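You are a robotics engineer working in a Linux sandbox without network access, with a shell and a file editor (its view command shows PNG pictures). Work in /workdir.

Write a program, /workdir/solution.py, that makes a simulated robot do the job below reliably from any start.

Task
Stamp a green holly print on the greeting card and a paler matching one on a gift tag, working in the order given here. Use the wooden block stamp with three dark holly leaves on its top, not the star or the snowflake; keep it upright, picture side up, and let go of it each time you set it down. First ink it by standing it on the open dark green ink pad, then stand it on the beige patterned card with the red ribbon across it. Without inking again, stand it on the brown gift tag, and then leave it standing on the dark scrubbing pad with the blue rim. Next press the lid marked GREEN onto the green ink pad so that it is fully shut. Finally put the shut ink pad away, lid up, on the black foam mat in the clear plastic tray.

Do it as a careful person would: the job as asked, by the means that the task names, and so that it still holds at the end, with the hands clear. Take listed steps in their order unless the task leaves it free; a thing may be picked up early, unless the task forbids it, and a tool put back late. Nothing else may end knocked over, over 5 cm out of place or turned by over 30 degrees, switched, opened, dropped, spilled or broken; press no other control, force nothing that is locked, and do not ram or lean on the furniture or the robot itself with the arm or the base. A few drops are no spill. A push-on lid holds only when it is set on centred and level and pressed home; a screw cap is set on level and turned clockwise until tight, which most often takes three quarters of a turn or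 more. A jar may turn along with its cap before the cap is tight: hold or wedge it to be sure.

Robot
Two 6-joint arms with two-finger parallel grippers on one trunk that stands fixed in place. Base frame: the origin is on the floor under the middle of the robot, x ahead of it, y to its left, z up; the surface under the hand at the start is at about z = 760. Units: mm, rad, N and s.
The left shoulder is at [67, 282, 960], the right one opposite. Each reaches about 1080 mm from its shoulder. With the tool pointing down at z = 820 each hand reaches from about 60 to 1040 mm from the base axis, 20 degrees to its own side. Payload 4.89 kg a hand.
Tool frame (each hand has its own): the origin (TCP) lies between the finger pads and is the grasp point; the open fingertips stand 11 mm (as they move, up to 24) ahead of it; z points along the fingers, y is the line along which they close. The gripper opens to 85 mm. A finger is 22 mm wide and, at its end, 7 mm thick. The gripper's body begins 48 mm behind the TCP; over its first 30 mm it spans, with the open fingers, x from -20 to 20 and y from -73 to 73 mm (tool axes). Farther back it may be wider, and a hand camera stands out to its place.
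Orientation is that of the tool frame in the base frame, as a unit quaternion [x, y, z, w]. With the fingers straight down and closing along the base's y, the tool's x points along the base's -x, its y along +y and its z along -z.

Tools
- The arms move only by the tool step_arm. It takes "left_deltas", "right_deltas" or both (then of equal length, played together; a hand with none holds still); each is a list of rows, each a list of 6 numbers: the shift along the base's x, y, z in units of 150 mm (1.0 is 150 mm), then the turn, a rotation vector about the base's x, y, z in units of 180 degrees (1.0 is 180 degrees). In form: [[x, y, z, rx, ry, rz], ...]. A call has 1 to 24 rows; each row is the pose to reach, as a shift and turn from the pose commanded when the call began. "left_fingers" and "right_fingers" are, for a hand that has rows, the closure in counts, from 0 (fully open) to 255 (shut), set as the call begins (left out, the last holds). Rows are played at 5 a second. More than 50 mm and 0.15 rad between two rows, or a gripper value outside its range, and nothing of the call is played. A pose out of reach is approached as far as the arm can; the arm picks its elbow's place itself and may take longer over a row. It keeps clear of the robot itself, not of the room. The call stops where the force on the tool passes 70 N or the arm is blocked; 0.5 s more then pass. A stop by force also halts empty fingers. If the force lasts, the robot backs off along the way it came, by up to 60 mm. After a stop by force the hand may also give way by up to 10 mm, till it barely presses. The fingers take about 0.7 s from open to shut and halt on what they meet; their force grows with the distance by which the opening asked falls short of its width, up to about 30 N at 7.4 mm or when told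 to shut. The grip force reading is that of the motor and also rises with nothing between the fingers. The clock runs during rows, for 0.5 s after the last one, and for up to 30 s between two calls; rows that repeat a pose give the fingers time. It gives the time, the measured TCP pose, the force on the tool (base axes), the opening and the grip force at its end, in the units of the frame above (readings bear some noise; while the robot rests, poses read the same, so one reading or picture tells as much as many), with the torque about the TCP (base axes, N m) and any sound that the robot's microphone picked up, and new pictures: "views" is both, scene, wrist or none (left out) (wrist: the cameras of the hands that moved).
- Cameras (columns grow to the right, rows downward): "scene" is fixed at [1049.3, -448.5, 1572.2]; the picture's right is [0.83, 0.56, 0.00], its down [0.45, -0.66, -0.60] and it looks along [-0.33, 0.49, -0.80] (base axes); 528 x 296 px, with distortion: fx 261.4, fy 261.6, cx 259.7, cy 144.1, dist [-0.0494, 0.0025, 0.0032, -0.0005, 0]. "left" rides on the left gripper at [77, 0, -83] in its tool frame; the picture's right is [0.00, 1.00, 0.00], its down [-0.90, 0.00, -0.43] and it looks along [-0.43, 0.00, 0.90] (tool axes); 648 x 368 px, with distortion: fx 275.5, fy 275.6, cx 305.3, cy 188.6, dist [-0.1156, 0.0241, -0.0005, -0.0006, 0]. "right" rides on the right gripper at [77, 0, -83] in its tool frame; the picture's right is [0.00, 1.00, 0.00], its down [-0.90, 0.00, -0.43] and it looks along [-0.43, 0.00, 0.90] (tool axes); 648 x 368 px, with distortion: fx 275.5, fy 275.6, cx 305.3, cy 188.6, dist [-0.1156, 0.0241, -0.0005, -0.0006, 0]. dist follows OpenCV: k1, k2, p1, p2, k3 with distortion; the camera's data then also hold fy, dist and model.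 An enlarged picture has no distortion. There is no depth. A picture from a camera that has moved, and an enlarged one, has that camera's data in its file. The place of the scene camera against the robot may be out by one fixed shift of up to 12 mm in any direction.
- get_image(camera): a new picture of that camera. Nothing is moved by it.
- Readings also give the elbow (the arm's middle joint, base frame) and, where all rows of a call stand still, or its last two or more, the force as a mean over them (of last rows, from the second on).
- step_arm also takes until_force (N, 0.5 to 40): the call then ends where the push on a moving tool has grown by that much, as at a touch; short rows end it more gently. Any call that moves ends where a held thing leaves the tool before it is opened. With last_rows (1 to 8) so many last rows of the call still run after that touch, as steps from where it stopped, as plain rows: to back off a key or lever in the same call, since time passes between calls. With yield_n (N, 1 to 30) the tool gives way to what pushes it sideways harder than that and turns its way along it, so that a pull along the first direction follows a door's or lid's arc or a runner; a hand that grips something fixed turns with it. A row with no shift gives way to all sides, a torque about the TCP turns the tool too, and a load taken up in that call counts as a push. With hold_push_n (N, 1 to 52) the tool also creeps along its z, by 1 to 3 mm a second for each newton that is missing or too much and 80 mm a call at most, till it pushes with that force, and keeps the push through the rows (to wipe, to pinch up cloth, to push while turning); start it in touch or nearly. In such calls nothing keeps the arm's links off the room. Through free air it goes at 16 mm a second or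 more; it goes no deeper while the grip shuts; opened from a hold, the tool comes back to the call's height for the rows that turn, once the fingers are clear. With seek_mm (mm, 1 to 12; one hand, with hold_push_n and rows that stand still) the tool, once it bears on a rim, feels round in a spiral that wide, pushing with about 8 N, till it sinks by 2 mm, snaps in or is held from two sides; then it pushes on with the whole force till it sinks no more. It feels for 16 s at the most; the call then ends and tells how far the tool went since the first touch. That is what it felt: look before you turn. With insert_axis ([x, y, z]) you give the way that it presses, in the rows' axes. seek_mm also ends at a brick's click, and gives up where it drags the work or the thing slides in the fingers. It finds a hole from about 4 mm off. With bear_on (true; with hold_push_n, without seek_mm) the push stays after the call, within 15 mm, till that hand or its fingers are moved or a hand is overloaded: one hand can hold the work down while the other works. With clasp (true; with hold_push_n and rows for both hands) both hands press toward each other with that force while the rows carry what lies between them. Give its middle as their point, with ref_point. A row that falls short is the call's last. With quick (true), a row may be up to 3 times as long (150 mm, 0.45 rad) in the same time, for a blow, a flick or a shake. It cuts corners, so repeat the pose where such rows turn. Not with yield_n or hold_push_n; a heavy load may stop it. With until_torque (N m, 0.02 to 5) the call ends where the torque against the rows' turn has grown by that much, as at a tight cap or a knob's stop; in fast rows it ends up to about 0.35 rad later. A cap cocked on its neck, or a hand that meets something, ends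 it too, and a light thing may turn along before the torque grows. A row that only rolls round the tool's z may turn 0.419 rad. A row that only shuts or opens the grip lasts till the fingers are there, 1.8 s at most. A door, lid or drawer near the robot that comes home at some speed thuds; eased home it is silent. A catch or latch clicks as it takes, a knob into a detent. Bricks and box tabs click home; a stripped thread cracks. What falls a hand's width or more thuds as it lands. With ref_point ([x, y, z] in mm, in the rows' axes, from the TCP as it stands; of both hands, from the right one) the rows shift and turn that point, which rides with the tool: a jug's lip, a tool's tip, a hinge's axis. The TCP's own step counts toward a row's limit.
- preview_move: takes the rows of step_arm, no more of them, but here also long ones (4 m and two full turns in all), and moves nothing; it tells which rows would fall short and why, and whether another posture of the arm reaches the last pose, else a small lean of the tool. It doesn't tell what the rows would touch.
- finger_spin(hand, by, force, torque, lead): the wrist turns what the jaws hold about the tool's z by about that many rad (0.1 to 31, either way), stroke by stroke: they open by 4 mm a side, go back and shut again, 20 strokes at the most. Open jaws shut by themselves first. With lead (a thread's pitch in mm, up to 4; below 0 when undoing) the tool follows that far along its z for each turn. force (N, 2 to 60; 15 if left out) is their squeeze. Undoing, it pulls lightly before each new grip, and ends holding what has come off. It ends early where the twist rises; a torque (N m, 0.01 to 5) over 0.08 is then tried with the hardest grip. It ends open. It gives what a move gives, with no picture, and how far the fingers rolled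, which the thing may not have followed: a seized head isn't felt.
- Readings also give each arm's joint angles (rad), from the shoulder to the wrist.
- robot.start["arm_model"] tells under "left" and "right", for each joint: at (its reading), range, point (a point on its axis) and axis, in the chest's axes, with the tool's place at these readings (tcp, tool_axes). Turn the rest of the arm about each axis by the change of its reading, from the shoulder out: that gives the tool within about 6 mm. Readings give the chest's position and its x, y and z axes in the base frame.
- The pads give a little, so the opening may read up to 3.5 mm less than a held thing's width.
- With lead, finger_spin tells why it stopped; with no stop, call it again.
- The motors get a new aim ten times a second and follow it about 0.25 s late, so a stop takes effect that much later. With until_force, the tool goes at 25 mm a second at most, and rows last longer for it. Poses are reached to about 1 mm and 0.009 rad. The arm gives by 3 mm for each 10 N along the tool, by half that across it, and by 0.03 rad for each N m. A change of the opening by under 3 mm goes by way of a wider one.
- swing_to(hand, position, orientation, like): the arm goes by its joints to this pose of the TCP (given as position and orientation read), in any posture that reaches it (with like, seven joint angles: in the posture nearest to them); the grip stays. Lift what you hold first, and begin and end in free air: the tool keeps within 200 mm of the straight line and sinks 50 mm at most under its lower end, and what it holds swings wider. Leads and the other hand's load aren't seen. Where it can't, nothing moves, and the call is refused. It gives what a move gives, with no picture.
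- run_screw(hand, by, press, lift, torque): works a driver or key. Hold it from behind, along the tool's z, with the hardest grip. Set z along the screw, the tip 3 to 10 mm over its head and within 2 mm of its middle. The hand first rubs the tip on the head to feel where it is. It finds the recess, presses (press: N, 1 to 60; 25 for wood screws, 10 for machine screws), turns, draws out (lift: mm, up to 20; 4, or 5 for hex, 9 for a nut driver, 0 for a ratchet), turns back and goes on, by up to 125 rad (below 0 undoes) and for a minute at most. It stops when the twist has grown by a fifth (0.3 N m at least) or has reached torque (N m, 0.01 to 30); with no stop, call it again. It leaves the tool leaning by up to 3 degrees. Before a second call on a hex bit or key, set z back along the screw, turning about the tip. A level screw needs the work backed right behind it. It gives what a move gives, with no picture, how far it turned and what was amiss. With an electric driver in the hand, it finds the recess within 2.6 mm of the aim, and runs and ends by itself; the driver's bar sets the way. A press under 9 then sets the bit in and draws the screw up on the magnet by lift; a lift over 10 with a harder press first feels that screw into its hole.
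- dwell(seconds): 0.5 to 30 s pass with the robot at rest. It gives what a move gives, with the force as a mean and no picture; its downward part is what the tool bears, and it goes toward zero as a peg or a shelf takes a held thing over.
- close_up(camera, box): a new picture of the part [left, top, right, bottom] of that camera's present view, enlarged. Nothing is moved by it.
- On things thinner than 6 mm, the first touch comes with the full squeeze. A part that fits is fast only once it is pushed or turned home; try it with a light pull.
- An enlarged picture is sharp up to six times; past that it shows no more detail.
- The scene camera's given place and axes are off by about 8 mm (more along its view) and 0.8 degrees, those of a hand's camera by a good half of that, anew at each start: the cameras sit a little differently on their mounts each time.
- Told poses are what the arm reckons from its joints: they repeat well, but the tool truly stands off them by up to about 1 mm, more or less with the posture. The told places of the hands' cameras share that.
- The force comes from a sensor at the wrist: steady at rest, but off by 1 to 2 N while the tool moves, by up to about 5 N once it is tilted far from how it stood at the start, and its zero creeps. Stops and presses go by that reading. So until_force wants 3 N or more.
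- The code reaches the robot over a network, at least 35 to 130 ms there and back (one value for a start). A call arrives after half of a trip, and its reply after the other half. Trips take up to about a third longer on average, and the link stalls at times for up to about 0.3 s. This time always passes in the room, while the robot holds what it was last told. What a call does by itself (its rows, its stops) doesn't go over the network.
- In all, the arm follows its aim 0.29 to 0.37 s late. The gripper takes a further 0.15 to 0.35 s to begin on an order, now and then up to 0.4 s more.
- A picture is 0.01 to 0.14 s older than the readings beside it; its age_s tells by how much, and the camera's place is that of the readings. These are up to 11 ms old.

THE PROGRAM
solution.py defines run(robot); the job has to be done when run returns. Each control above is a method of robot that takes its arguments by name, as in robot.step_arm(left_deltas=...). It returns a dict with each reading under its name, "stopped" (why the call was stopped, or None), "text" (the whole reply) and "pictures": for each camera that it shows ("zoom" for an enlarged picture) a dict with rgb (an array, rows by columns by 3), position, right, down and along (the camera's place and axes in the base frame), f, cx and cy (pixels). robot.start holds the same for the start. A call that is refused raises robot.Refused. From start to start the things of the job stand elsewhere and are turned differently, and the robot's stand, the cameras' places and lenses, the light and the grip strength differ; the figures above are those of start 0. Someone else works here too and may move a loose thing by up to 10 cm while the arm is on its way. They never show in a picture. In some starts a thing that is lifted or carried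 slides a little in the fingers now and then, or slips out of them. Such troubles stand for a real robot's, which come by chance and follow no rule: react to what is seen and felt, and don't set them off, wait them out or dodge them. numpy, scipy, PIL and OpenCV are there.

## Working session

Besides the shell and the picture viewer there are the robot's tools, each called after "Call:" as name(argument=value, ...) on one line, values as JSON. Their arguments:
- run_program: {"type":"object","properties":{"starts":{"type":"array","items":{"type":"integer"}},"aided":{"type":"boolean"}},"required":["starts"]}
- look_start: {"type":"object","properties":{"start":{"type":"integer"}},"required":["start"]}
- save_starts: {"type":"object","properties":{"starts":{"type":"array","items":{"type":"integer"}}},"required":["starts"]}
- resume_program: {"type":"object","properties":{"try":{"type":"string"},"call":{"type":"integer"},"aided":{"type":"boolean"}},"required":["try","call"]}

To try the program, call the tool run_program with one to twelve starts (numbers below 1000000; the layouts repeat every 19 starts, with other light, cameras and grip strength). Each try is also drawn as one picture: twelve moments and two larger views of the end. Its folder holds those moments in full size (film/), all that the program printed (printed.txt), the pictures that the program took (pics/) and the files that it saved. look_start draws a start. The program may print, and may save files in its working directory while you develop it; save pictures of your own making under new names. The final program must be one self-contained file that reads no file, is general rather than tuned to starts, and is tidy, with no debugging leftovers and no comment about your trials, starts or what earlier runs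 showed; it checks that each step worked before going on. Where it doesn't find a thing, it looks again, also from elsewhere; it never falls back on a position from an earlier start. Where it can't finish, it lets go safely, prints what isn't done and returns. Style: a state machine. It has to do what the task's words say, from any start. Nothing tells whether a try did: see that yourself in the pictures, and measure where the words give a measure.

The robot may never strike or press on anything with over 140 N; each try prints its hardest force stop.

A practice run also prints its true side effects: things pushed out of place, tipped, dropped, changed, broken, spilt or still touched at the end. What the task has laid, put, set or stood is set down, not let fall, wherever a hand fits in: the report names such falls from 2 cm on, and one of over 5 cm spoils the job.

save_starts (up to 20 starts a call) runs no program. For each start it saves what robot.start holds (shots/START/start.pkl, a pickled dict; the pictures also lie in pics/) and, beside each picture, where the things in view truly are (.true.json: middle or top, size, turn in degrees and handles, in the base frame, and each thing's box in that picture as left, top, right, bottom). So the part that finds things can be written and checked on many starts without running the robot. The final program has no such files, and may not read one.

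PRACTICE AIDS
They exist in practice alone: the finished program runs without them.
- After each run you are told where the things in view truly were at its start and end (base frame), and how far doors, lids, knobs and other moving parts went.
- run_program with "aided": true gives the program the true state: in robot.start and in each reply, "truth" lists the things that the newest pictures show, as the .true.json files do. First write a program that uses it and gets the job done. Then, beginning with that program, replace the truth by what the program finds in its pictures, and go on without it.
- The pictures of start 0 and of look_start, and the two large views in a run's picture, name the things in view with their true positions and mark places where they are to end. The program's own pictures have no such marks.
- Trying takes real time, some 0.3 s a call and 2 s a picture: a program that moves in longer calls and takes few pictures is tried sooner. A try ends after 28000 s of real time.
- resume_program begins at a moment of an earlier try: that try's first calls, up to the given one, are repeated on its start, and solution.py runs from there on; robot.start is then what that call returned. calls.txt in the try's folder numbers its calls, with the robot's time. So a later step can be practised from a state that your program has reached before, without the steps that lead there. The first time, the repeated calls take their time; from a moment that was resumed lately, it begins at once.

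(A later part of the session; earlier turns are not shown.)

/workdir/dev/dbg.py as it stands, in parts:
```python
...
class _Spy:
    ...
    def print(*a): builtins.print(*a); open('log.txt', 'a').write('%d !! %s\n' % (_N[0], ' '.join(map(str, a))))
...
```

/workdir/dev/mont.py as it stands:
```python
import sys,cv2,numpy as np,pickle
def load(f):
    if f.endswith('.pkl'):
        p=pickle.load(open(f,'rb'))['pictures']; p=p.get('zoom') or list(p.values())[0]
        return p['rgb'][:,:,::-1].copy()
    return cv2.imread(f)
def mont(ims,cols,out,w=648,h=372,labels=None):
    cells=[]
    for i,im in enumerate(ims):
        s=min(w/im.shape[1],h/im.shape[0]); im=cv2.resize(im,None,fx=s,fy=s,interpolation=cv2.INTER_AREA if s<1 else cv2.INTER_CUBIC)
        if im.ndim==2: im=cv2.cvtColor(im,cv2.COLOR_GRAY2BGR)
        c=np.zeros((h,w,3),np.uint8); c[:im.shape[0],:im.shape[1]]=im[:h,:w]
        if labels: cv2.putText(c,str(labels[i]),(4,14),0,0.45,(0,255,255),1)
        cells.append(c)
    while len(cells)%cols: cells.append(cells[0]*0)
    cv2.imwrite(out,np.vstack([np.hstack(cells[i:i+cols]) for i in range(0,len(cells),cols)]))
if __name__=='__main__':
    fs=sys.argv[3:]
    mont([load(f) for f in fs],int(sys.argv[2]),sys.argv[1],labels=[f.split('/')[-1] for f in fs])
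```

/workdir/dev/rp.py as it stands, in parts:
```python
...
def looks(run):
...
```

```bash
cd /workdir; sed -n 780,1140p dev/main.py; cat dev/dbg.py dev/build.sh dev/lg.sh dev/rp.py
```

```text
    def clutter(self, view, points, free):
        """How much stands in the way at each point; flat things that are known don't count."""
        clutter = view.clutter(points, free)
        for name in (CARD.name, TAG.name):
            if name in self.known:
                clutter[within(self.known[name], np.add(self.models[name].half, 3), points)] = 0
        return clutter

    def azimuths(self, view, model, pose, square):
        """The turns at which the hand can hold a thing there, the one with the most room first."""
        bearing = self.hand.bearing(pose)
        turns = [bearing] if square is None else yaw_of(pose) + np.arange(0, 360, square)

        def cost(yaw):
            crowding = 0
            if pose[2, 3] - model.height < TABLE + 10:
                points = grid(22, 80, 2)
                across = abs(points[..., 1]) - model.half[1]
                weights = np.where(across < 24, abs(points[..., 0]) < 14, 0.25) * (across > 2)
                floor = apply(level(*pose[:2, 3], TABLE + 8, yaw), points)
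                crowding = (self.clutter(view, floor, (TABLETOP, WHITE)) * weights).sum() / weights.sum()
            DBG('  azimuth', wrap(yaw), crowding, lvl=3)
            return crowding + abs(wrap(yaw - bearing)) / 1500

        return sorted((yaw for yaw in turns if abs(wrap(yaw - bearing)) < 112), key=cost)

    def free_place(self, model):
        """A bare piece of table near a thing that both hands reach, with room for the thing and the fingers."""
        hand = self.hand
        points = grid(180, 200, 3) + (540, 60, TABLE)
        maps = []
        for lookout in LOOKOUTS[hand.side][1::-1]:
            hand.travel(tool_pose(*lookout))
            self.views[None] = hand.look()
            maps.append(self.views[None].clutter(points))
        bare = (np.min(maps, axis=0) == 0) & (np.max(maps, axis=0) < 1)
        for other, pose in self.others(model):
            bare &= ~within(pose, other.half, points)
        bare = cv2.morphologyEx(bare.astype(np.uint8), cv2.MORPH_CLOSE, np.ones((2, 2), np.uint8))
        room = 3 * cv2.distanceTransform(np.pad(bare, 1), cv2.DIST_L2, 5)[1:-1, 1:-1]
        score = np.minimum(room, 80) - 0.03 * np.linalg.norm(points - self.known[model.name][:3, 3], axis=2)
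        best = np.unravel_index(score.argmax(), score.shape)
        DBG('  free', points[best], room[best])
        if room[best] < 62:
            raise Setback(f"there is no room on the table for the {model.name}")
        return level(*points[best], 0)

    def destination(self):
        """Where the thing is to stand, by the last sighting of its target."""
        target = self.known[self.chore.target.name] if self.chore.target else self.place
        if self.chore is SHUT:
            return target @ level(*LID_OFFSETS[self.rim_touches % len(LID_OFFSETS)], SHUT_PAD.height - PAD.height, 0)
        return target @ level(*self.chore.spot, self.chore.thing.height, 0)

    def arrived(self, pose):
        """Whether a thing at this pose stands on the target of the present chore."""
        target = self.known[self.chore.target.name] if self.chore.target else self.place
        height = pose[2, 3] - self.destination()[2, 3]
        return within(target, self.chore.leeway, pose[:3, 3]) and abs(height) < 5 and tilt_of(pose) < 4

    # ------------------------------------------------------------ states

    def begin(self):
        """Starts the next chore, with the other hand out of the way."""
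        if not self.chores:
            return self.finish
        if self.chore is PRINT_TAG and not self.setbacks:
            return self.pick    # the ink dries, so nothing that is known is looked for again
        if self.chore.side in self.surveyed:
            return self.prepare
        for side, hand in self.hands.items():
            if side != self.chore.side:
                hand.travel(tool_pose(*PARKED[side]))
        return self.survey

    def survey(self):
        """Looks over the table, and learns from that how the camera sits on the hand."""
        hand = self.hand
        anchor = LID if hand.side == "left" else SHUT_PAD
        wanted = [STAMP, PAD, LID, CARD, TAG, SCRUBBER] if hand.side == "left" else [SHUT_PAD, CARD, TAG, MAT]
        hand.mount, hand.table_colour = np.zeros(6), np.zeros(3)
        hand.grip(85)
        views = []
        for lookout in LOOKOUTS[hand.side]:
            hand.travel(tool_pose(*lookout))
            views.append(hand.look())
        samples = [view.sample(grid(250, 300, 8) + (620, 0, TABLE)) for view in views]
        hand.table_colour = np.median(np.vstack([colours[seen] for colours, seen in samples]), axis=0)
        sightings = {model.name: [] for model in wanted}
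        for view in views:
            view.colours -= hand.table_colour
            middle = view.camera[:2, 3] + 300 * view.camera[:2, 2]
            for model in wanted:
                seen = view.detect(model, np.r_[middle, TABLE + model.height], 330, shown=0.85)
                sightings[model.name] += [seen] if seen else []
        if best := best_of(sightings[anchor.name]):
            pose = best.view.at_height(best.pose, TABLE + anchor.height)
            for height, turn in ((TRAVEL_Z, -50), (TRAVEL_Z + 30, 0), (TRAVEL_Z, 50)):
                self.overlook(pose, height, turn)
                wide = hand.look()
                if seen := wide.detect(anchor, pose[:3, 3], 40):
                    seen = hand.look((wide, solid(anchor, seen.pose, 8))).fit(anchor, seen.pose)
                    sightings[anchor.name] += [seen] if seen.quality > 0.52 else []
        groups = [(model, sightings[model.name]) for model in wanted if sightings[model.name]]
        if sum(len(found) for _, found in groups) < 5:
            raise Setback("too little of the job is to be seen")
        hand.mount, poses = calibrate(groups)
        for (model, found), pose in zip(groups, poses):
            self.remember(model, pose)
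        DBG('mount', hand.mount, [(m.name[:5], len(f), round(float(best_of(f).quality), 2), TRUTH(m.name, p)) for (m, f), p in zip(groups, poses)])
        self.surveyed.add(hand.side)
        return self.prepare

    def prepare(self):
        """Looks from above at the place and the thing of the chore."""
        chore = self.chore
        self.hand.grip(85)
        if chore is PRINT_CARD:
            self.find(TAG)
        if not chore.target:
            self.place = self.free_place(chore.thing)
        elif chore.thing.name not in self.dropped:
            self.find(chore.target)
        self.find(chore.thing)
        pose = self.known[chore.thing.name]
        self.views[chore.thing.name].hide([solid(chore.thing, pose, 1)])
        if chore is SHUT and tilt_of(pose) > 1:
            self.chores.insert(0, LAY_LID)
            return self.prepare
        if chore.force == TOUCH and chore.target and self.arrived(pose):
            return self.check
        return self.pick

    def pick(self):
        """Chooses a grip that reaches both the thing and its place, and takes the thing."""
        chore, hand = self.chore, self.hand
        model, pose = chore.thing, self.known[chore.thing.name]
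        stay = model is STAMP and self.arrived(pose)
        goal = pose if stay else self.destination()
        place_yaws = self.azimuths(self.views[chore.target and chore.target.name], model, goal, chore.square)
        over_it = chore is PRINT_TAG and not self.setbacks
        if over_it:
            pick_yaws = [yaw_of(hand.aim) + wrap(yaw_of(pose) - yaw_of(hand.aim), 90)]
        else:
            pick_yaws = self.azimuths(self.views[model.name], model, pose, 90 if model is STAMP else 180)
        lean, pick_yaw, self.place_yaw = self.choose_grip(pose, pick_yaws, goal, place_yaws)
        DBG(chore.text, 'lean', lean, 'yaws', wrap(pick_yaw), wrap(self.place_yaw))
        grip = level(0, 0, 0, pick_yaw - yaw_of(pose)) @ grip_pose(model, lean)
        if not over_it:
            hand.grip(GRIPS[model.name][1])
            hand.travel(pose @ raised(grip, model.height + 8))
            if not self.still_there(model):
                raise Setback(f"the {model.name} is no longer where it was")
            pose = self.known[model.name]
        if hand.move(pose @ raised(grip, model.height + 2), pose @ grip, step=5, until_force=6, rest=1)["stopped"]:
            if hand.pose[2, 3] > (pose @ grip)[2, 3] + 3:
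                raise Setback(f"a finger met something on the way to the {model.name}")
        hand.take_hold(model, pose)
        self.unsure = tilt_of(pose) > 1
        if PAD.name in self.known and chore is PRINT_CARD and within(self.known[PAD.name], INK.leeway, pose[:3, 3]):
            for _ in range(2):
                hand.press(INK.force)
        return self.press if stay else self.carry

    def choose_grip(self, pose, pick_yaws, goal, place_yaws):
        """The least lean, and the best turns, with which the arm reaches both ends of a carry."""
        model = self.chore.thing

        def reaches(end, yaw, lean, margin):
            top = max(end[2, 3] + 22, CARRY_FOOT + model.height)
            return self.hand.reaches(level(*end[:2, 3], top, yaw) @ grip_pose(model, lean), margin)

        leans = range(0, 37 if model is STAMP else 25, 6)
        for margin, pick_yaw, place_yaw, lean in itertools.product((12, 2), pick_yaws, place_yaws, leans):
            if reaches(goal, place_yaw, lean, margin) and reaches(pose, pick_yaw, lean, margin):
                return lean, pick_yaw, place_yaw
        raise Setback(f"the {model.name} or its place is out of reach")

    def carry(self):
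        """Lifts the thing and takes it, low and level, to just over its place."""
        chore, hand = self.chore, self.hand
        lift = max(CARRY_FOOT - solid(chore.thing, hand.aim @ hand.hold)[:, 2].min(), 0)
        past_print = max(25 - 1.2 * tilt_of(hand.aim), 0) if self.unchecked else 0
        hand.move(raised(hand.aim, lift), raised(hand.ahead(past_print), lift), step=15, rest=1)
        hand.follow_slide()
        if self.unchecked and not self.print_shows():
            return self.carry
        for _ in range(3):
            self.goal = self.placed(self.destination())
            end = self.tool_for(raised(self.goal, CARRY_FOOT + chore.thing.height - self.goal[2, 3]))
            way = [end] if chore.thing is STAMP else detour(hand.aim, end, self.known[STAMP.name][:2, 3], 100)
            hand.go(*way, step=35, rest=2)
            hand.follow_slide()
            if not chore.target:
                return self.set_down
            self.see_target()
            if np.linalg.norm(self.destination()[:2, 3] - self.goal[:2, 3]) < 8:
                self.goal = self.placed(self.destination())
                return self.set_down
        raise Setback(f"the {chore.target.name} does not stay in its place")

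    def see_target(self):
        """Sees the target past the held thing, from a little farther on if that hides too much of it."""
        hand, target = self.hand, self.chore.target
        if self.chore is SHUT:
            hand.go(hand.ahead(40), step=15, rest=2)
        if not self.still_there(target):
            self.find(target)

    def placed(self, pose):
        """A destination turned so that the hand comes to it at about the planned turn."""
        hand, square = self.hand, self.chore.square
        yaw = self.place_yaw + (wrap(yaw_of(pose) - self.place_yaw, square) if square else 0)
        in_hand = round((yaw_of(hand.pose @ hand.hold) - yaw_of(hand.pose)) / 90) * 90
        return level(*pose[:3, 3], yaw + in_hand)

    def tool_for(self, pose):
        """The tool's pose that puts the held thing at a pose, as nearly level as the arm and the table allow."""
        hand = self.hand
        tool = pose @ inverse(hand.hold)
        for _ in range(12):
            if hand.reaches(tool, 1):
                break
            pose = pose @ twist(np.r_[0, 0, 0, -3 * hand.hold[1, :3]])
            tool = pose @ inverse(hand.hold)
        return tool

    def print_shows(self):
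        """Checks the print from which the stamp has just been lifted; a blank card is done over."""
        chore, self.unchecked = self.unchecked, None
        hand, pose = self.hand, raised(self.known[STAMP.name], -STAMP.height)
        view = hand.look((hand.look(), apply(pose, block(24, 24))))
        shades = []
        for _, _, points in STAMP.areas:
            colours, seen = view.sample(apply(pose, points)[None])
            shades.append(np.median(colours[seen], axis=0) if seen.sum() > 5 else np.full(3, np.nan))
        DBG('  print', chore.text, 100 * (shades[0] - shades[1]))
        return True

    def set_down(self):
        """Brings the thing to just over its place, and makes up for any slide in the fingers."""
        chore, hand = self.chore, self.hand
        guard = {} if chore.thing is STAMP else {"until_force": 5}
        for _ in range(3):
            tool = self.tool_for(raised(self.goal, HOVER))
            dip = solid(chore.thing, tool @ hand.hold)[:, 2].min() - (self.goal[2, 3] - chore.thing.height + HOVER)
            tool = raised(tool, -dip)
            if hand.move(raised(tool, max(hand.aim[2, 3] - tool[2, 3], 0)), tool, step=20, rest=1, **guard)["stopped"]:
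                raise Setback(f"the {chore.thing.name} met something over its place")
            if not hand.follow_slide():
                break
        return self.shut if chore is SHUT else self.press

    def press(self):
        """Presses the thing down as its chore asks, and lets go of it."""
        chore, hand = self.chore, self.hand
        top = self.destination()[2, 3]
        if chore.force > TOUCH and (self.unsure or tilt_of(hand.pose @ hand.hold) > 1.2):
            hand.press(TOUCH, HOVER)
            hand.grip(GRIPS[chore.thing.name][1])
            hand.grip(0)
        hand.press(chore.force, (hand.pose @ hand.hold)[2, 3] - top)
        pose = hand.pose @ hand.hold
        DBG('  pressed', chore.text, 'early', pose[2, 3] - top, 'tilt', tilt_of(pose))
        if abs(pose[2, 3] - top) > 5:
            raise Setback(f"the {chore.thing.name} did not come down on its place")
        self.remember(chore.thing, level(*pose[:2, 3], top, yaw_of(pose)))
        self.let_go(73 if chore is PUT_AWAY else GRIPS[chore.thing.name][1])
        return self.check

    def shut(self):
        """Feels the lid into its seat and presses it home, with the fingertips if the grip does not do it."""
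        hand = self.hand
        hand.trim(hand.aim)
        hand.press(TOUCH, HOVER)
        pose = hand.pose @ hand.hold
        DBG('  touch early', pose[2, 3] - self.goal[2, 3], TRUTH(LID.name, pose))
        if pose[2, 3] > self.goal[2, 3] + 2.2:
            self.rim_touches += 1
            raise Setback("the lid came down on the rim of the ink pad")
        told = hand.press(SHUT.force)["text"]
        DBG('  snap', 'snap' in told, (hand.pose @ hand.hold)[2, 3] - self.goal[2, 3])
        pose = level(*pose[:2, 3], self.goal[2, 3], yaw_of(pose))
        self.remember(LID, pose)
        self.let_go(GRIPS[LID.name][1])
        if "snap" not in told:
            hand.go(raised(hand.aim, 20))
            hand.grip(0)
            hand.go(tool_pose(*pose[:2, 3], pose[2, 3] + fingertip(0) + HOVER, yaw_of(hand.aim)))
            told = hand.press(30, HOVER)["text"]
            DBG('  top press', 'snap' in told, hand.pose[2, 3] - fingertip(0) - self.goal[2, 3])
            hand.go(raised(hand.aim, 20))
            hand.grip(GRIPS[LID.name][1])
        if "snap" not in told:
            self.dropped.add(LID.name)
            raise Setback("the lid has not snapped on")
        self.remember(SHUT_PAD, pose)
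        del self.known[LID.name], self.known[PAD.name]
        return self.check

    def let_go(self, opening):
        hand = self.hand
        hand.load = None
        hand.grip(opening)
        hand.go(raised(hand.aim, self.chore.thing.height + 8), step=20, rest=1)

    def check(self):
        """Looks whether the thing stands where it should."""
        chore = self.chore
        model = SHUT_PAD if chore is SHUT else chore.thing
        if not self.still_there(model):
            self.dropped.add(model.name)
            self.find(model)
        if chore is not SHUT and not self.arrived(self.known[model.name]):
            raise Setback(f"the {model.name} does not stand on its place")
        self.unchecked = chore if chore in (PRINT_CARD, PRINT_TAG) else None
        self.dropped.discard(model.name)
        self.chores.pop(0)
        self.setbacks = 0
        return self.begin

    def recover(self):
        """Goes on with what is still held, or else backs off and starts the chore again."""
        chore, hand = self.chore, self.hand
        if hand.load:
            return self.carry
        if hand.lost_at is not None:
            self.remember(chore.thing, level(*hand.lost_at[:2, 3], TABLE + chore.thing.height, 0))
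            self.dropped.add(chore.thing.name)
            hand.lost_at = self.unchecked = None
            if chore is PRINT_CARD:
                self.chores.insert(0, INK)
        hand.grip(min(max(hand.opening + 10, GRIPS[chore.thing.name][1]), 85))
        hand.move(raised(hand.aim, 25), step=10)
        return self.begin

    def give_up(self):
        """Sets down what is held where it is."""
        hand = self.hand
        if hand.load:
            hand.load = None
            hand.press(TOUCH, hand.pose[2, 3] - TABLE)
        hand.grip(min(hand.opening + 12, 85))
        return self.finish

    def finish(self):
        for hand in self.hands.values():
            if hand.aim[2, 3] < TRAVEL_Z + 60:
                hand.move(raised(hand.aim, 30), step=10)
                hand.move(hand.drawn_in(raised(hand.aim, TRAVEL_Z + 80 - hand.aim[2, 3])))
        return None


def run(robot):
    Job(robot).run()


# ---- development only
LEVEL = 1
_T = {}
_LOG = []
def _f(x):
    if isinstance(x, np.ndarray): return '[' + ' '.join('%.1f' % v if abs(v) > 20 else '%.2f' % v for v in x.ravel()) + ']'
    if isinstance(x, (float, np.floating)): return '%.2f' % x
    return str(x)
def DBG(*a, lvl=1):
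    line = ' '.join(_f(x) for x in a)
    open('log.txt', 'a').write('%d %s%s\n' % (_N[0], line, ' t=%.1f' % _N[1] if a[0] in ('  pressed', 'carry') else ''))
    if lvl <= LEVEL - 1: print(line)
_NAMES = {'green lid': 'green ink pad lid', 'shut ink pad': 'green ink pad', 'ink pad': 'green ink pad', 'card': 'acetate card front', 'gift tag': 'kraft gift tag', 'scrubbing pad': 'stamp scrubbing pad', 'foam mat': 'black foam stamping mat'}
def TRUTH(name, pose, full=False):
    t = _T.get(_NAMES.get(name, name))
    if t and full: return 'err ' + _f(pose[:3, 3] - t['centre']) + ' tilt %.1f true %s' % (tilt_of(pose), t.get('tilt'))
    return 'err ' + _f(pose[:2, 3] - t['centre'][:2]) + ' %.1f' % wrap(yaw_of(pose) - t['yaw'], 90) if t else ''
def DBG_LOOK(hand, picture):
    import pickle
    meta = dict(call=_N[0], picture={k: v for k, v in picture.items() if k != 'rgb'}, side=hand.side, mount=hand.mount, table_colour=hand.table_colour, pose=hand.pose, opening=hand.opening, load=hand.load and hand.load.name, hold=hand.hold, truth=dict(_T))
    with open('looks.pkl', 'ab') as f: pickle.dump(meta, f)
_N = [0, 0]
class _Spy:
    def __init__(s, r):
        s._r = r; s.start = r.start; s.Refused = r.Refused
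    def __getattr__(s, n):
        def f(**k):
            _N[0] += 1
            r = getattr(s._r, n)(**k)
            _N[1] = r.get('time', _N[1])
            for t in r.get('truth') or []: _T[t['name']] = t
            if n == 'step_arm':
                sd = 'left' if 'left_deltas' in k else 'right'
                extra = [l for l in r['text'].split('\n') if 'heard' in l or 'reach' in l]
                DBG('    .', sd[0], len(k[sd + '_deltas']), np.array(r[sd + '_position']), np.array(r[sd + '_wrist_force']), r[sd + '_width'], str(r['stopped'] or '')[:90], *extra, lvl=4)
            return r
        return f
def run(robot):
    import builtins
    global print
    def print(*a): builtins.print(*a); open('log.txt', 'a').write('%d !! %s\n' % (_N[0], ' '.join(map(str, a))))
    Job(_Spy(robot)).run()
#!/bin/sh
cd /workdir; cat dev/main.py dev/dbg.py > solution.py; python3 -m py_compile solution.py && echo built
#!/bin/sh
# usage: lg.sh rundir [from to]
grep -v "    \. \|azimuth\|^[0-9]* begin\|^[0-9]* check\|^[0-9]* set_down\|^[0-9]* press\|^[0-9]* pick\|^[0-9]* prepare\|^[0-9]* shut" /workdir/runs/$1*/log.txt | awk -v a=${2:-0} -v b=${3:-99999} '$1>=a && $1<=b' | cut -c1-${W:-170}
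"""offline replay helpers"""
import pickle, glob, os, sys, numpy as np, cv2
src=open('/workdir/dev/main.py').read()
G={'DBG':lambda *a,**k:None,'TRUTH':lambda *a:'','DBG_LOOK':lambda *a:None,'__name__':'m'}
exec(compile(src,'main.py','exec'),G)
globals().update({k:v for k,v in G.items() if not k.startswith('__')})
MODELS={m.name:m for m in (STAMP,LID,SHUT_PAD,PAD,CARD,TAG,SCRUBBER,MAT)}
def looks(run):
    d=glob.glob('/workdir/runs/%s*'%run)[0]
    out=[]
    with open(d+'/looks.pkl','rb') as f:
        while True:
            try: out.append(pickle.load(f))
            except EOFError: break
    files=sorted(glob.glob(d+'/pics/*.png'),key=lambda p:int(os.path.basename(p).split('_')[0]))
    files=files[len(files)-len(out):]
    for m,f in zip(out,files): m['file']=f
    return out
def view(m,hide=True):
    p=dict(m['picture']); p['rgb']=cv2.imread(m['file'])[...,::-1]
    v=View(p,m['mount'],m['table_colour'])
    if hide:
        v.hide(apply(m['pose'],part) for part in finger_solids(m['opening']))
        if m['load']: v.hide([solid(MODELS[m['load']],m['pose']@m['hold'],2)])
    return v
def at(L,call): return [m for m in L if m['call']==call][0]
def draw(m,items,v=None):
    v=v or view(m); im=cv2.imread(m['file'])
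    im[v.clear==0]//=2
    for model,pose in items:
        for c,sg,pts in model.areas:
            for p in v.project(apply(pose,pts)): cv2.circle(im,(int(p[0]),int(p[1])),1,(0,255,0) if sg>0 else (0,0,255),-1)
        for corners,_ in model.edges:
            cv2.polylines(im,[cv2.convexHull(v.project(apply(pose,corners)).astype(np.int32))],True,(255,255,0),1)
    return im
if __name__=='__main__':
    L=looks(sys.argv[1]); fs=[at(L,int(c))['file'] for c in sys.argv[3:]]
    os.system('python3 /workdir/dev/mont.py /workdir/view/a.png %s %s'%(sys.argv[2],' '.join(fs)))
```

```bash
cd /workdir; grep -n "snap\|touch early" runs/0{14,15,16,17,18,19,20,21}*/log.txt | grep -v "    \." | cut -c1-150; echo; grep -n -A45 "touch early" runs/021_start2/log.txt | cut -c1-150 | head -30
```

```text
runs/014_start2/log.txt:309:325   snap True -0.10
runs/015_start2/log.txt:274:285   snap True -0.10
runs/021_start19/log.txt:233:269   touch early 1.50 err [-0.14 0.53] 0.0
runs/021_start19/log.txt:235:270   snap True 0.10
runs/021_start2/log.txt:209:222   touch early 1.60 err [0.58 0.12] 0.3
runs/021_start2/log.txt:211:223   snap True 0.30
runs/021_start5/log.txt:357:367   touch early 1.19 err [-0.36 -0.10] -0.2
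runs/021_start5/log.txt:359:368   snap True -0.10

209:222   touch early 1.60 err [0.58 0.12] 0.3
210-223     . l 19 [443.2 99.1 787.0] [0.10 -0.50 1.20] 67.90 stopped in row 8 (left hand): the force on the tool changed by as much as was asked; the
211-223   snap True 0.30
212-224     . l 1 [443.2 99.1 787.0] [-0.20 -0.10 0.10] 77.30 
213-225     . l 3 [443.1 99.0 806.2] [-0.50 0.00 -0.50] 77.30 
214-225 check press the lid onto the ink pad
215-227   still shut ink pad [-0.51 0.09 0.07] q 0.45 shown 1.00 tilt 0.00 err [0.07 0.21] 0.3
216-227 begin put the ink pad on the foam mat
217-229     . l 13 [479.9 399.6 1049.8] [-1.00 -0.40 -0.10] 77.30 
218-229 survey put the ink pad on the foam mat
219-230     . r 13 [559.1 -19.90 999.9] [-0.10 -0.40 -0.20] 85.20 
220-232     . r 9 [699.7 -160.2 1000.2] [-0.60 0.50 -0.40] 85.20 
221-234     . r 12 [719.6 -199.8 960.3] [-0.10 0.40 0.60] 85.20 
222-236     . r 18 [719.3 -160.1 960.3] [0.00 -0.20 0.30] 85.20 
223-239     . r 13 [459.1 99.2 874.9] [-0.10 -0.10 0.20] 85.20 
224-243     . r 9 [453.0 110.4 904.8] [-0.10 -0.50 -0.10] 85.20 
225-247     . r 9 [441.1 113.1 875.2] [0.30 -0.20 0.10] 85.20 
226-249 mount [5.84 -0.73 5.65 0.55 -0.28 0.01] [('shut ', 4, 0.87, 'err [0.48 0.14] 0.3'), ('card', 3, 0.85, 'err [0.23 0.20] -0.5'), ('gift ', 1, 0.
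227-249 prepare put the ink pad on the foam mat
228-251     . r 16 [819.4 -231.6 884.8] [0.20 0.50 0.00] 85.20 
229-253   spot foam mat [805.0 -235.0 776.0] 166.85 q 0.85 shown 1.00 dz -1.06 tilt 0.00 err [0.00 -0.03] -0.2
230-255     . r 16 [451.7 111.1 884.9] [0.10 -0.20 0.30] 85.20 
231-257   spot shut ink pad [443.6 99.2 779.3] -38.63 q 0.89 shown 1.00 dz 0.06 tilt 0.00 err [0.60 0.18] 0.4
232-257 pick put the ink pad on the foam mat
233-257   azimuth -13.15 0
234-257   azimuth -38.63 0.26
235-257   azimuth 141.37 0.26
236-259 put the ink pad on the foam mat lean 0 yaws 141.37 -13.15
237-260     . r 1 [451.7 111.0 884.9] [0.10 -0.60 0.50] 77.30 
238-261     . r 14 [442.9 99.6 809.3] [0.20 0.10 0.60] 77.30 
```

```bash
cd /workdir; W=150 dev/lg.sh 021_start19 | tail -22; ls runs/021_start19
```

```text
294 !! Setback: too little of the job is to be seen
294 recover put the ink pad on the foam mat
296 survey put the ink pad on the foam mat
304 !! Setback: too little of the job is to be seen
304 recover put the ink pad on the foam mat
306 survey put the ink pad on the foam mat
314 !! Setback: too little of the job is to be seen
314 recover put the ink pad on the foam mat
316 survey put the ink pad on the foam mat
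324 !! Setback: too little of the job is to be seen
324 recover put the ink pad on the foam mat
326 survey put the ink pad on the foam mat
334 !! Setback: too little of the job is to be seen
334 recover put the ink pad on the foam mat
336 survey put the ink pad on the foam mat
344 !! Setback: too little of the job is to be seen
344 recover put the ink pad on the foam mat
346 survey put the ink pad on the foam mat
354 !! Setback: too little of the job is to be seen
354 give_up put the ink pad on the foam mat
354 finish put the ink pad on the foam mat
354 !! Not done: put the ink pad on the foam mat
calls.txt
film
film.png
log.txt
looks.pkl
pics
printed.txt
solution.py
```

```bash
cd /workdir; sed -n 238,275p runs/021_start2/log.txt | cut -c1-150; python3 - <<'E'
import sys; sys.path.insert(0,'dev')
from rp import *
L=looks('021_start19'); print([m['call'] for m in L if 270<m['call']<296])
L=looks('021_start2'); print([m['call'] for m in L if 220<m['call']<290])
E
```

```text
261     . r 14 [442.9 99.6 809.3] [0.20 0.10 0.60] 77.30 
263   still shut ink pad [-0.19 -0.27 0.06] q 0.82 shown 1.00 tilt 0.00 err [0.42 -0.09] 0.4
264     . r 8 [443.2 98.9 781.7] [0.10 0.00 0.50] 77.30 
265     . r 1 [443.3 98.9 782.5] [0.40 0.50 0.90] 67.90  heard: pop
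267   hold shut ink pad q 0.71 vs centred [-2.46 -0.26 -0.30] err [-1.40 1.58] 0.8
267 carry put the ink pad on the foam mat t=275.5
268     . r 5 [443.5 98.9 820.8] [-0.10 -0.20 -0.50] 67.90 
269   slide [-0.01 0.02 0.03] like 0.99 err [-1.21 1.55 39.9] tilt 0.2 true 0
271     . r 22 [802.5 -234.0 820.6] [-0.40 0.40 0.00] 67.90 
272   slide [-0.00 0.01 0.02] like 0.97 err [361.7 -333.8 39.7] tilt 0.1 true 0
274   still foam mat [0.14 0.36 -0.02] q 0.77 shown 0.13 tilt 0.00 err [0.14 0.33] -0.2
274 set_down put the ink pad on the foam mat
276     . r 3 [802.8 -233.9 804.7] [0.70 0.00 0.30] 67.90 
277   slide [0.00 -0.00 0.02] like 0.97 err [362.0 -333.7 23.8] tilt 0.2 true 0
277 press put the ink pad on the foam mat
278     . r 13 [802.8 -233.8 792.1] [-0.10 -0.10 0.90] 67.90 
279     . r 1 [802.8 -233.8 792.0] [-0.10 -0.30 1.20] 67.90 
279   pressed put the ink pad on the foam mat early -6.50 tilt 0.11 t=289.1
279 !! Setback: the shut ink pad did not come down on its place
279 recover put the ink pad on the foam mat
279 carry put the ink pad on the foam mat t=289.1
280     . r 4 [802.7 -233.9 820.7] [0.20 0.50 -0.50] 67.90 
281   slide [-0.00 0.01 0.02] like 0.97 err [361.9 -333.7 39.8] tilt 0.2 true 0
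283     . r 3 [802.8 -233.9 820.6] [0.10 0.20 -0.60] 67.90 
284   slide [-0.00 0.01 0.02] like 0.98 err [362.0 -333.7 39.7] tilt 0.1 true 0
286   still foam mat [0.05 0.07 -0.01] q 0.76 shown 0.13 tilt 0.00 err [0.19 0.39] -0.2
286 set_down put the ink pad on the foam mat
288     . r 3 [802.4 -233.0 804.9] [0.30 0.10 0.40] 67.90 
289   slide [0.00 0.00 0.01] like 0.97 err [361.6 -332.8 24.0] tilt 0.1 true 0
289 press put the ink pad on the foam mat
290     . r 13 [802.4 -233.8 792.4] [-0.10 0.30 1.20] 67.90 
291     . r 1 [802.4 -233.9 792.3] [0.20 0.30 0.60] 67.90 
291   pressed put the ink pad on the foam mat early -6.20 tilt 0.15 t=298.3
291 !! Setback: the shut ink pad did not come down on its place
291 recover put the ink pad on the foam mat
291 carry put the ink pad on the foam mat t=298.3
292     . r 4 [802.3 -233.7 820.4] [0.30 0.10 -0.50] 67.90 
293   slide [-0.00 0.01 0.03] like 0.97 err [361.5 -333.5 39.5] tilt 0.2 true 0
[273, 274, 278, 280, 282, 284, 288, 290, 292, 294]
[221, 226, 227, 231, 233, 235, 237, 240, 241, 244, 245, 248, 249, 252, 253, 256, 257, 262, 263, 266, 267, 269, 272, 273, 274, 277, 281, 284, 285, 286, 289]
```

```bash
cd /workdir; grep -n -B4 -A3 "pop" runs/0*/log.txt | cut -c1-170 | head -70; grep -l "pop" runs/*/* 2>/dev/null | head -20
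```

```text
runs/014_start2/log.txt-340-369     . r 5 [442.5 100.3 781.3] [0.50 0.10 0.60] 77.30 
runs/014_start2/log.txt-341-370     . r 2 [443.5 99.9 782.1] [0.20 0.10 0.40] 77.30 
runs/014_start2/log.txt-342-371     . r 2 [442.9 99.4 782.2] [0.00 -0.30 0.40] 77.30 
runs/014_start2/log.txt-343-372     . r 2 [442.8 99.6 781.0] [0.20 0.10 0.30] 77.30 
runs/014_start2/log.txt:344:373     . r 1 [443.0 99.8 781.2] [0.50 0.00 0.20] 67.90  heard: pop
runs/014_start2/log.txt-345-375   hold shut ink pad q 0.87 dz 0.12 vs centred [0.06 -0.16 -0.00 -0.00 0.00 -0.05] err [0.26 -0.22] 0.3
runs/014_start2/log.txt-346-375 carry put the ink pad on the foam mat
runs/014_start2/log.txt-347-376     . r 6 [442.7 99.5 819.6] [0.50 0.00 -0.30] 67.90 
--
runs/021_start2/log.txt-237-260     . r 1 [451.7 111.0 884.9] [0.10 -0.60 0.50] 77.30 
runs/021_start2/log.txt-238-261     . r 14 [442.9 99.6 809.3] [0.20 0.10 0.60] 77.30 
runs/021_start2/log.txt-239-263   still shut ink pad [-0.19 -0.27 0.06] q 0.82 shown 1.00 tilt 0.00 err [0.42 -0.09] 0.4
runs/021_start2/log.txt-240-264     . r 8 [443.2 98.9 781.7] [0.10 0.00 0.50] 77.30 
runs/021_start2/log.txt:241:265     . r 1 [443.3 98.9 782.5] [0.40 0.50 0.90] 67.90  heard: pop
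runs/021_start2/log.txt-242-267   hold shut ink pad q 0.71 vs centred [-2.46 -0.26 -0.30] err [-1.40 1.58] 0.8
runs/021_start2/log.txt-243-267 carry put the ink pad on the foam mat t=275.5
runs/021_start2/log.txt-244-268     . r 5 [443.5 98.9 820.8] [-0.10 -0.20 -0.50] 67.90 
runs/002_start0/lid_full.pkl
runs/002_start0/pad2_full.pkl
runs/003_start0/lid_full.pkl
runs/003_start0/pad2_full.pkl
runs/003_start0/pad3.pkl
runs/003_start0/pad3_full.pkl
runs/003_start0/stamp_full.pkl
runs/003_start0/tag.pkl
runs/003_start0/tag_full.pkl
runs/005_start6/lidon.pkl
runs/005_start6/padfree.pkl
runs/005_start6/padgrip.pkl
runs/006_start6/film.png
runs/007_start0/green_a.pkl
runs/007_start0/green_b.pkl
runs/007_start0/green_c.pkl
runs/007_start0/kraft_b.pkl
runs/007_start0/stamp_a.pkl
runs/008_start0/aceta_a.pkl
runs/008_start0/green_a.pkl
```

```bash
cd /workdir; python3 dev/rp.py 021_start19 2 278 280 282 284; cp view/a.png view/b.png; python3 dev/rp.py 021_start2 2 263 267 269 226
```

```text
(no output)
```

View /workdir/view/a.png

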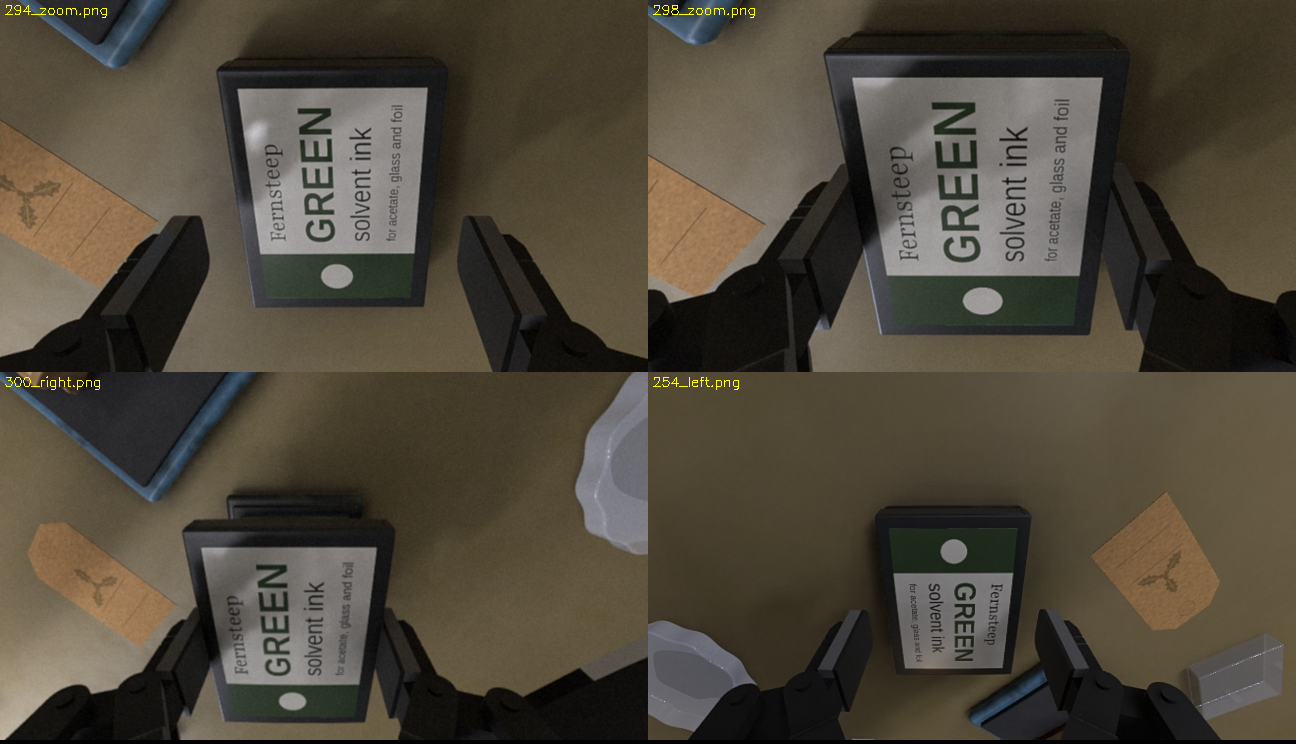

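View /workdir/view/b.png

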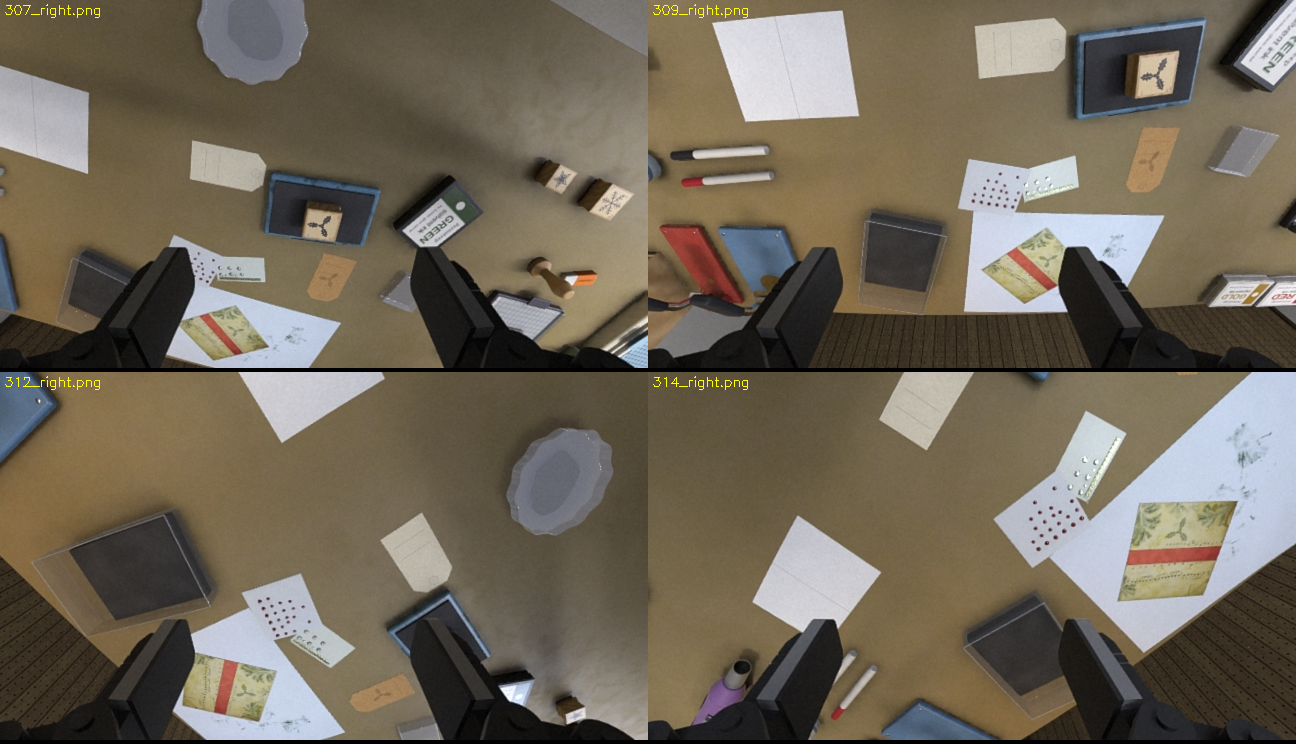

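```bash
cd /workdir; for r in 021_start2 021_start5 021_start19; do echo == $r; awk '/begin stamp the card/{p=1} /begin bring/{p=0} p' runs/$r/log.txt | grep "stopped\|pressed\|print\|carry\|hold\|lean\|slide" | sed 's/stopped in row \([0-9]*\).*/S\1/' | cut -c1-120 | head -24; done; cat dev/exp_ink.py | head -70
```

```text
== 021_start2
73 stamp the card lean 0 yaws -13.52 -28.70
81   hold holly stamp q 0.71 vs centred [-0.43 0.04 -0.59] err [0.41 -0.23] 0.9
82     . l 14 [896.3 200.7 803.6] [-0.30 -0.10 1.80] 40.10 S8
83     . l 14 [896.5 200.6 803.6] [-0.10 -0.30 1.70] 40.10 S9
83 carry stamp the card t=97.1
85   slide [0.03 -0.04 0.08] like 1.00 err [-0.13 -0.12 -0.66] tilt 0.1 true 0
88   slide [0.18 -0.19 0.29] like 0.98 err [0.02 0.03 -0.51] tilt 0.5 true 0
93   slide [0.22 -0.24 0.26] like 0.98 err [-0.11 -0.55 -0.16] tilt 0.5 true 0
94     . l 16 [823.8 -14.70 789.1] [-0.30 0.10 2.00] 40.10 S10
94   pressed stamp the card early -0.00 tilt 0.23 t=105.6
100 stamp the gift tag lean 0 yaws -28.40 -82.28
104   hold holly stamp q 0.76 vs centred [-0.37 0.11 -0.63] err [0.08 -0.63] 1.0
104 carry stamp the gift tag t=113.0
106   slide [-0.02 0.01 0.05] like 1.00 err [0.29 -0.13 0.09] tilt 0.1 true 0
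108   print stamp the card [21.7 2.66 3.91]
111   slide [-0.08 0.09 0.03] like 0.99 err [0.05 -0.27 -0.49] tilt 0.2 true 0
116   slide [-0.10 0.11 -0.04] like 0.99 err [-0.65 -0.30 -0.01] tilt 0.1 true 0
117     . l 19 [515.9 201.0 788.6] [-0.30 -0.10 0.30] 40.10 S11
117   pressed stamp the gift tag early 0.20 tilt 0.16 t=123.4
133 stand the stamp on the scrubbing pad lean 0 yaws -82.79 7.75
141   hold holly stamp q 0.80 vs centred [-0.03 -0.03 -0.16] err [-0.33 -0.52] 0.1
141 carry stand the stamp on the scrubbing pad t=143.2
143   slide [0.04 -0.05 0.03] like 1.00 err [-0.46 -0.57 -0.05] tilt 0.2 true 0
145   print stamp the gift tag [23.1 4.10 1.52]
== 021_start5
78 stamp the card lean 12 yaws -13.98 -29.93
86   hold holly stamp q 0.60 vs centred [-0.34 -0.07 -0.42] err [-0.36 -0.02] 0.9
87     . l 14 [912.8 194.7 804.7] [-0.20 -0.80 0.90] 39.90 S10
88     . l 14 [913.0 194.6 804.7] [-0.10 -0.60 1.30] 39.90 S9
88 carry stamp the card t=106.0
90   slide [-0.17 0.19 -0.01] like 0.99 err [-0.25 -0.17 -0.75] tilt 0.0 true 0
93   slide [-0.29 0.31 -0.26] like 0.96 err [0.35 0.02 -0.44] tilt 0.4 true 0
98   slide [-0.26 0.28 -0.25] like 0.97 err [0.12 0.03 -0.52] tilt 0.4 true 0
99     . l 16 [870.8 -62.9 790.1] [0.10 -1.10 1.20] 39.90 S12
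99   pressed stamp the card early -0.20 tilt 0.16 t=115.8
109 stamp the gift tag lean 12 yaws -29.69 -71.20
113   hold holly stamp q 0.61 vs centred [-0.00 -0.02 -1.31] err [0.46 -0.38] 1.4
113 carry stamp the gift tag t=124.3
115   slide [-0.01 0.01 0.06] like 1.00 err [-0.02 0.04 0.39] tilt 0.1 true 0
117   print stamp the card [37.9 4.30 6.14]
120   slide [0.06 -0.04 0.16] like 0.99 err [-0.02 -0.20 0.12] tilt 0.4 true 0
125   slide [0.02 0.00 0.14] like 0.99 err [0.34 -0.51 -0.60] tilt 0.1 true 0
126     . l 20 [571.8 149.5 790.2] [-0.10 -1.00 0.50] 39.90 S14
126   pressed stamp the gift tag early -0.39 tilt 0.19 t=135.7
142 stand the stamp on the scrubbing pad lean 0 yaws -72.30 -73.96
150   hold holly stamp q 0.79 vs centred [-0.31 -0.37 -0.52] err [-0.22 -0.69] 1.1
150 carry stand the stamp on the scrubbing pad t=156.0
152   slide [0.00 -0.00 0.04] like 1.00 err [0.09 0.34 -0.10] tilt 0.3 true 1
154   print stamp the gift tag [16.86 2.43 1.25]
== 021_start19
107 stamp the card lean 18 yaws -11.89 -25.77
115   hold holly stamp q 0.59 vs centred [-1.12 -0.09 -1.68] err [1.29 -0.09] 1.3
116     . l 14 [952.5 214.9 805.2] [-0.20 -1.30 2.20] 40.00 S9
117     . l 14 [952.7 214.8 805.2] [0.20 -0.90 1.50] 40.00 S9
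117 carry stamp the card t=117.5
119   slide [-0.06 0.01 0.41] like 0.98 err [1.57 0.33 -0.19] tilt 0.4 true 0
122   slide [-0.20 0.16 0.34] like 0.97 err [1.99 0.14 -0.57] tilt 0.1 true 0
127   slide [-0.19 0.13 0.07] like 0.98 err [1.33 -0.18 0.15] tilt 0.2 true 0
128     . l 16 [920.8 -11.60 791.0] [-0.80 -0.70 1.10] 40.00 S13
128   pressed stamp the card early 0.22 tilt 0.22 t=126.6
138 stamp the gift tag lean 12 yaws -25.82 2.58
142   hold holly stamp q 0.63 vs centred [-0.22 0.70 -1.23] err [1.25 0.52] 1.6
142 carry stamp the gift tag t=134.5
144   slide [0.07 -0.08 0.07] like 0.99 err [1.86 1.04 -0.53] tilt 0.1 true 0
146   print stamp the card [37.3 4.18 5.48]
149   slide [-0.04 0.01 0.05] like 0.96 err [0.69 1.59 -0.69] tilt 0.2 true 0
154   slide [-0.06 0.04 -0.02] like 0.96 err [0.83 1.49 0.18] tilt 0.2 true 0
155     . l 19 [753.1 88.7 789.7] [-0.70 0.10 1.30] 40.00 S14
155   pressed stamp the gift tag early -0.10 tilt 0.13 t=144.1
171 stand the stamp on the scrubbing pad lean 0 yaws 1.37 10.23
179   hold holly stamp q 0.58 vs centred [-0.35 -0.22 -0.76] err [0.61 -0.00] 0.2
179 carry stand the stamp on the scrubbing pad t=162.7
181   slide [-0.08 0.11 0.05] like 0.97 err [0.89 0.55 -0.41] tilt 0.2 true 0
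183   print stamp the gift tag [3.80 0.63 0.39]

def run(robot):
    spy=_Spy(robot); h=Hand(spy,'left')
    SP=[(760,115),(796,115),(832,115),(868,115),(904,115),(760,78),(832,78),(760,41),(868,78),(904,78),(792,41),(756,4)]
    def T(x,y,foot,yaw=0): return level(x,y,foot+24,yaw)@grip_pose(STAMP,0)
    h.grip(53); h.travel(T(742,306,795,-60)); h.look(); t=_T['holly stamp']; sx,sy=t['centre'][:2]; sw=wrap(t['yaw']+60,90)-60
    h.travel(T(sx,sy,795,sw)); h.go(T(sx,sy,760,sw),step=8,rest=1); h.grip(0); assert h.opening>30
    h.go(raised(h.aim,38),step=10)
    tm=[0,0]
    def stamp(x,y,z,F,step=1,release=False,dab=1,stand=0):
        h.go(T(x,y,798),step=45); h.go(T(x,y,z+4),step=45,rest=1)
        tool=h.aim
        for _ in range(dab):
            if F>=1: r=h.move(raised(tool,-(8+F/1.3)),step=step,until_force=F)
            else: r=h.move(T(x,y,z+0.3),step=2,rest=1)
            if dab>1: h.go(tool)
        t=r['time']; st=bool(r['stopped'])
        if release:
            h.grip(53); low=T(x,y,z); h.move(raised(low,30))
            if stand: spy.dwell(seconds=stand)
            h.move(low,step=15,rest=1); h.grip(0)
        r=h.move(T(x,y,798),step=45)
        if z>770: tm[0]=r['time']-0.7
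        return F,st,round(t-tm[0],1)
    def ink(F,**k): return stamp(897,201,775.5,F,**k)
    res=[]; n=[0]
    def p(F,**k):
        x,y=SP[n[0]]; n[0]+=1; res.append((x,y,stamp(x,y,760.3,F,**k),k))
    def wait(t):
        for _ in range(t//30): spy.dwell(seconds=30)
    exec(PLAN,dict(ink=ink,p=p,wait=wait))
    h.go(T(sx,sy,798,sw),step=30); h.go(T(sx,sy,762,sw),step=10); h.lower(5); h.grip(53)
    h.travel(tool_pose(860,80,900,0)); w=h.look(); v=h.look((w,box((735,960),(-20,140),(760,))))
    g=grid(115,80,0.3)+(845,60,760); c,_=v.sample(g)
    cv2.imwrite('sheet.png',np.uint8(np.clip(np.exp(c[...,:1]+np.dstack([c[...,2],0*c[...,0],c[...,1]])-(c[...,1:2]+c[...,2:3])/3)-8,0,255))[::-1])
    for x,y,f,k in res:
        best=-9
        for dx in np.arange(-9,9.1,.75):
            for dy in np.arange(-9,9.1,.75):
                s=[np.median(v.sample(apply(level(x+dx,y+dy,760,180),pts)[None])[0][0,:,0]) for _,_,pts in STAMP.areas]
                best=max(best,s[0]-s[1])
        print(x,y,f,k,'contrast %.0f'%(100*best))
```

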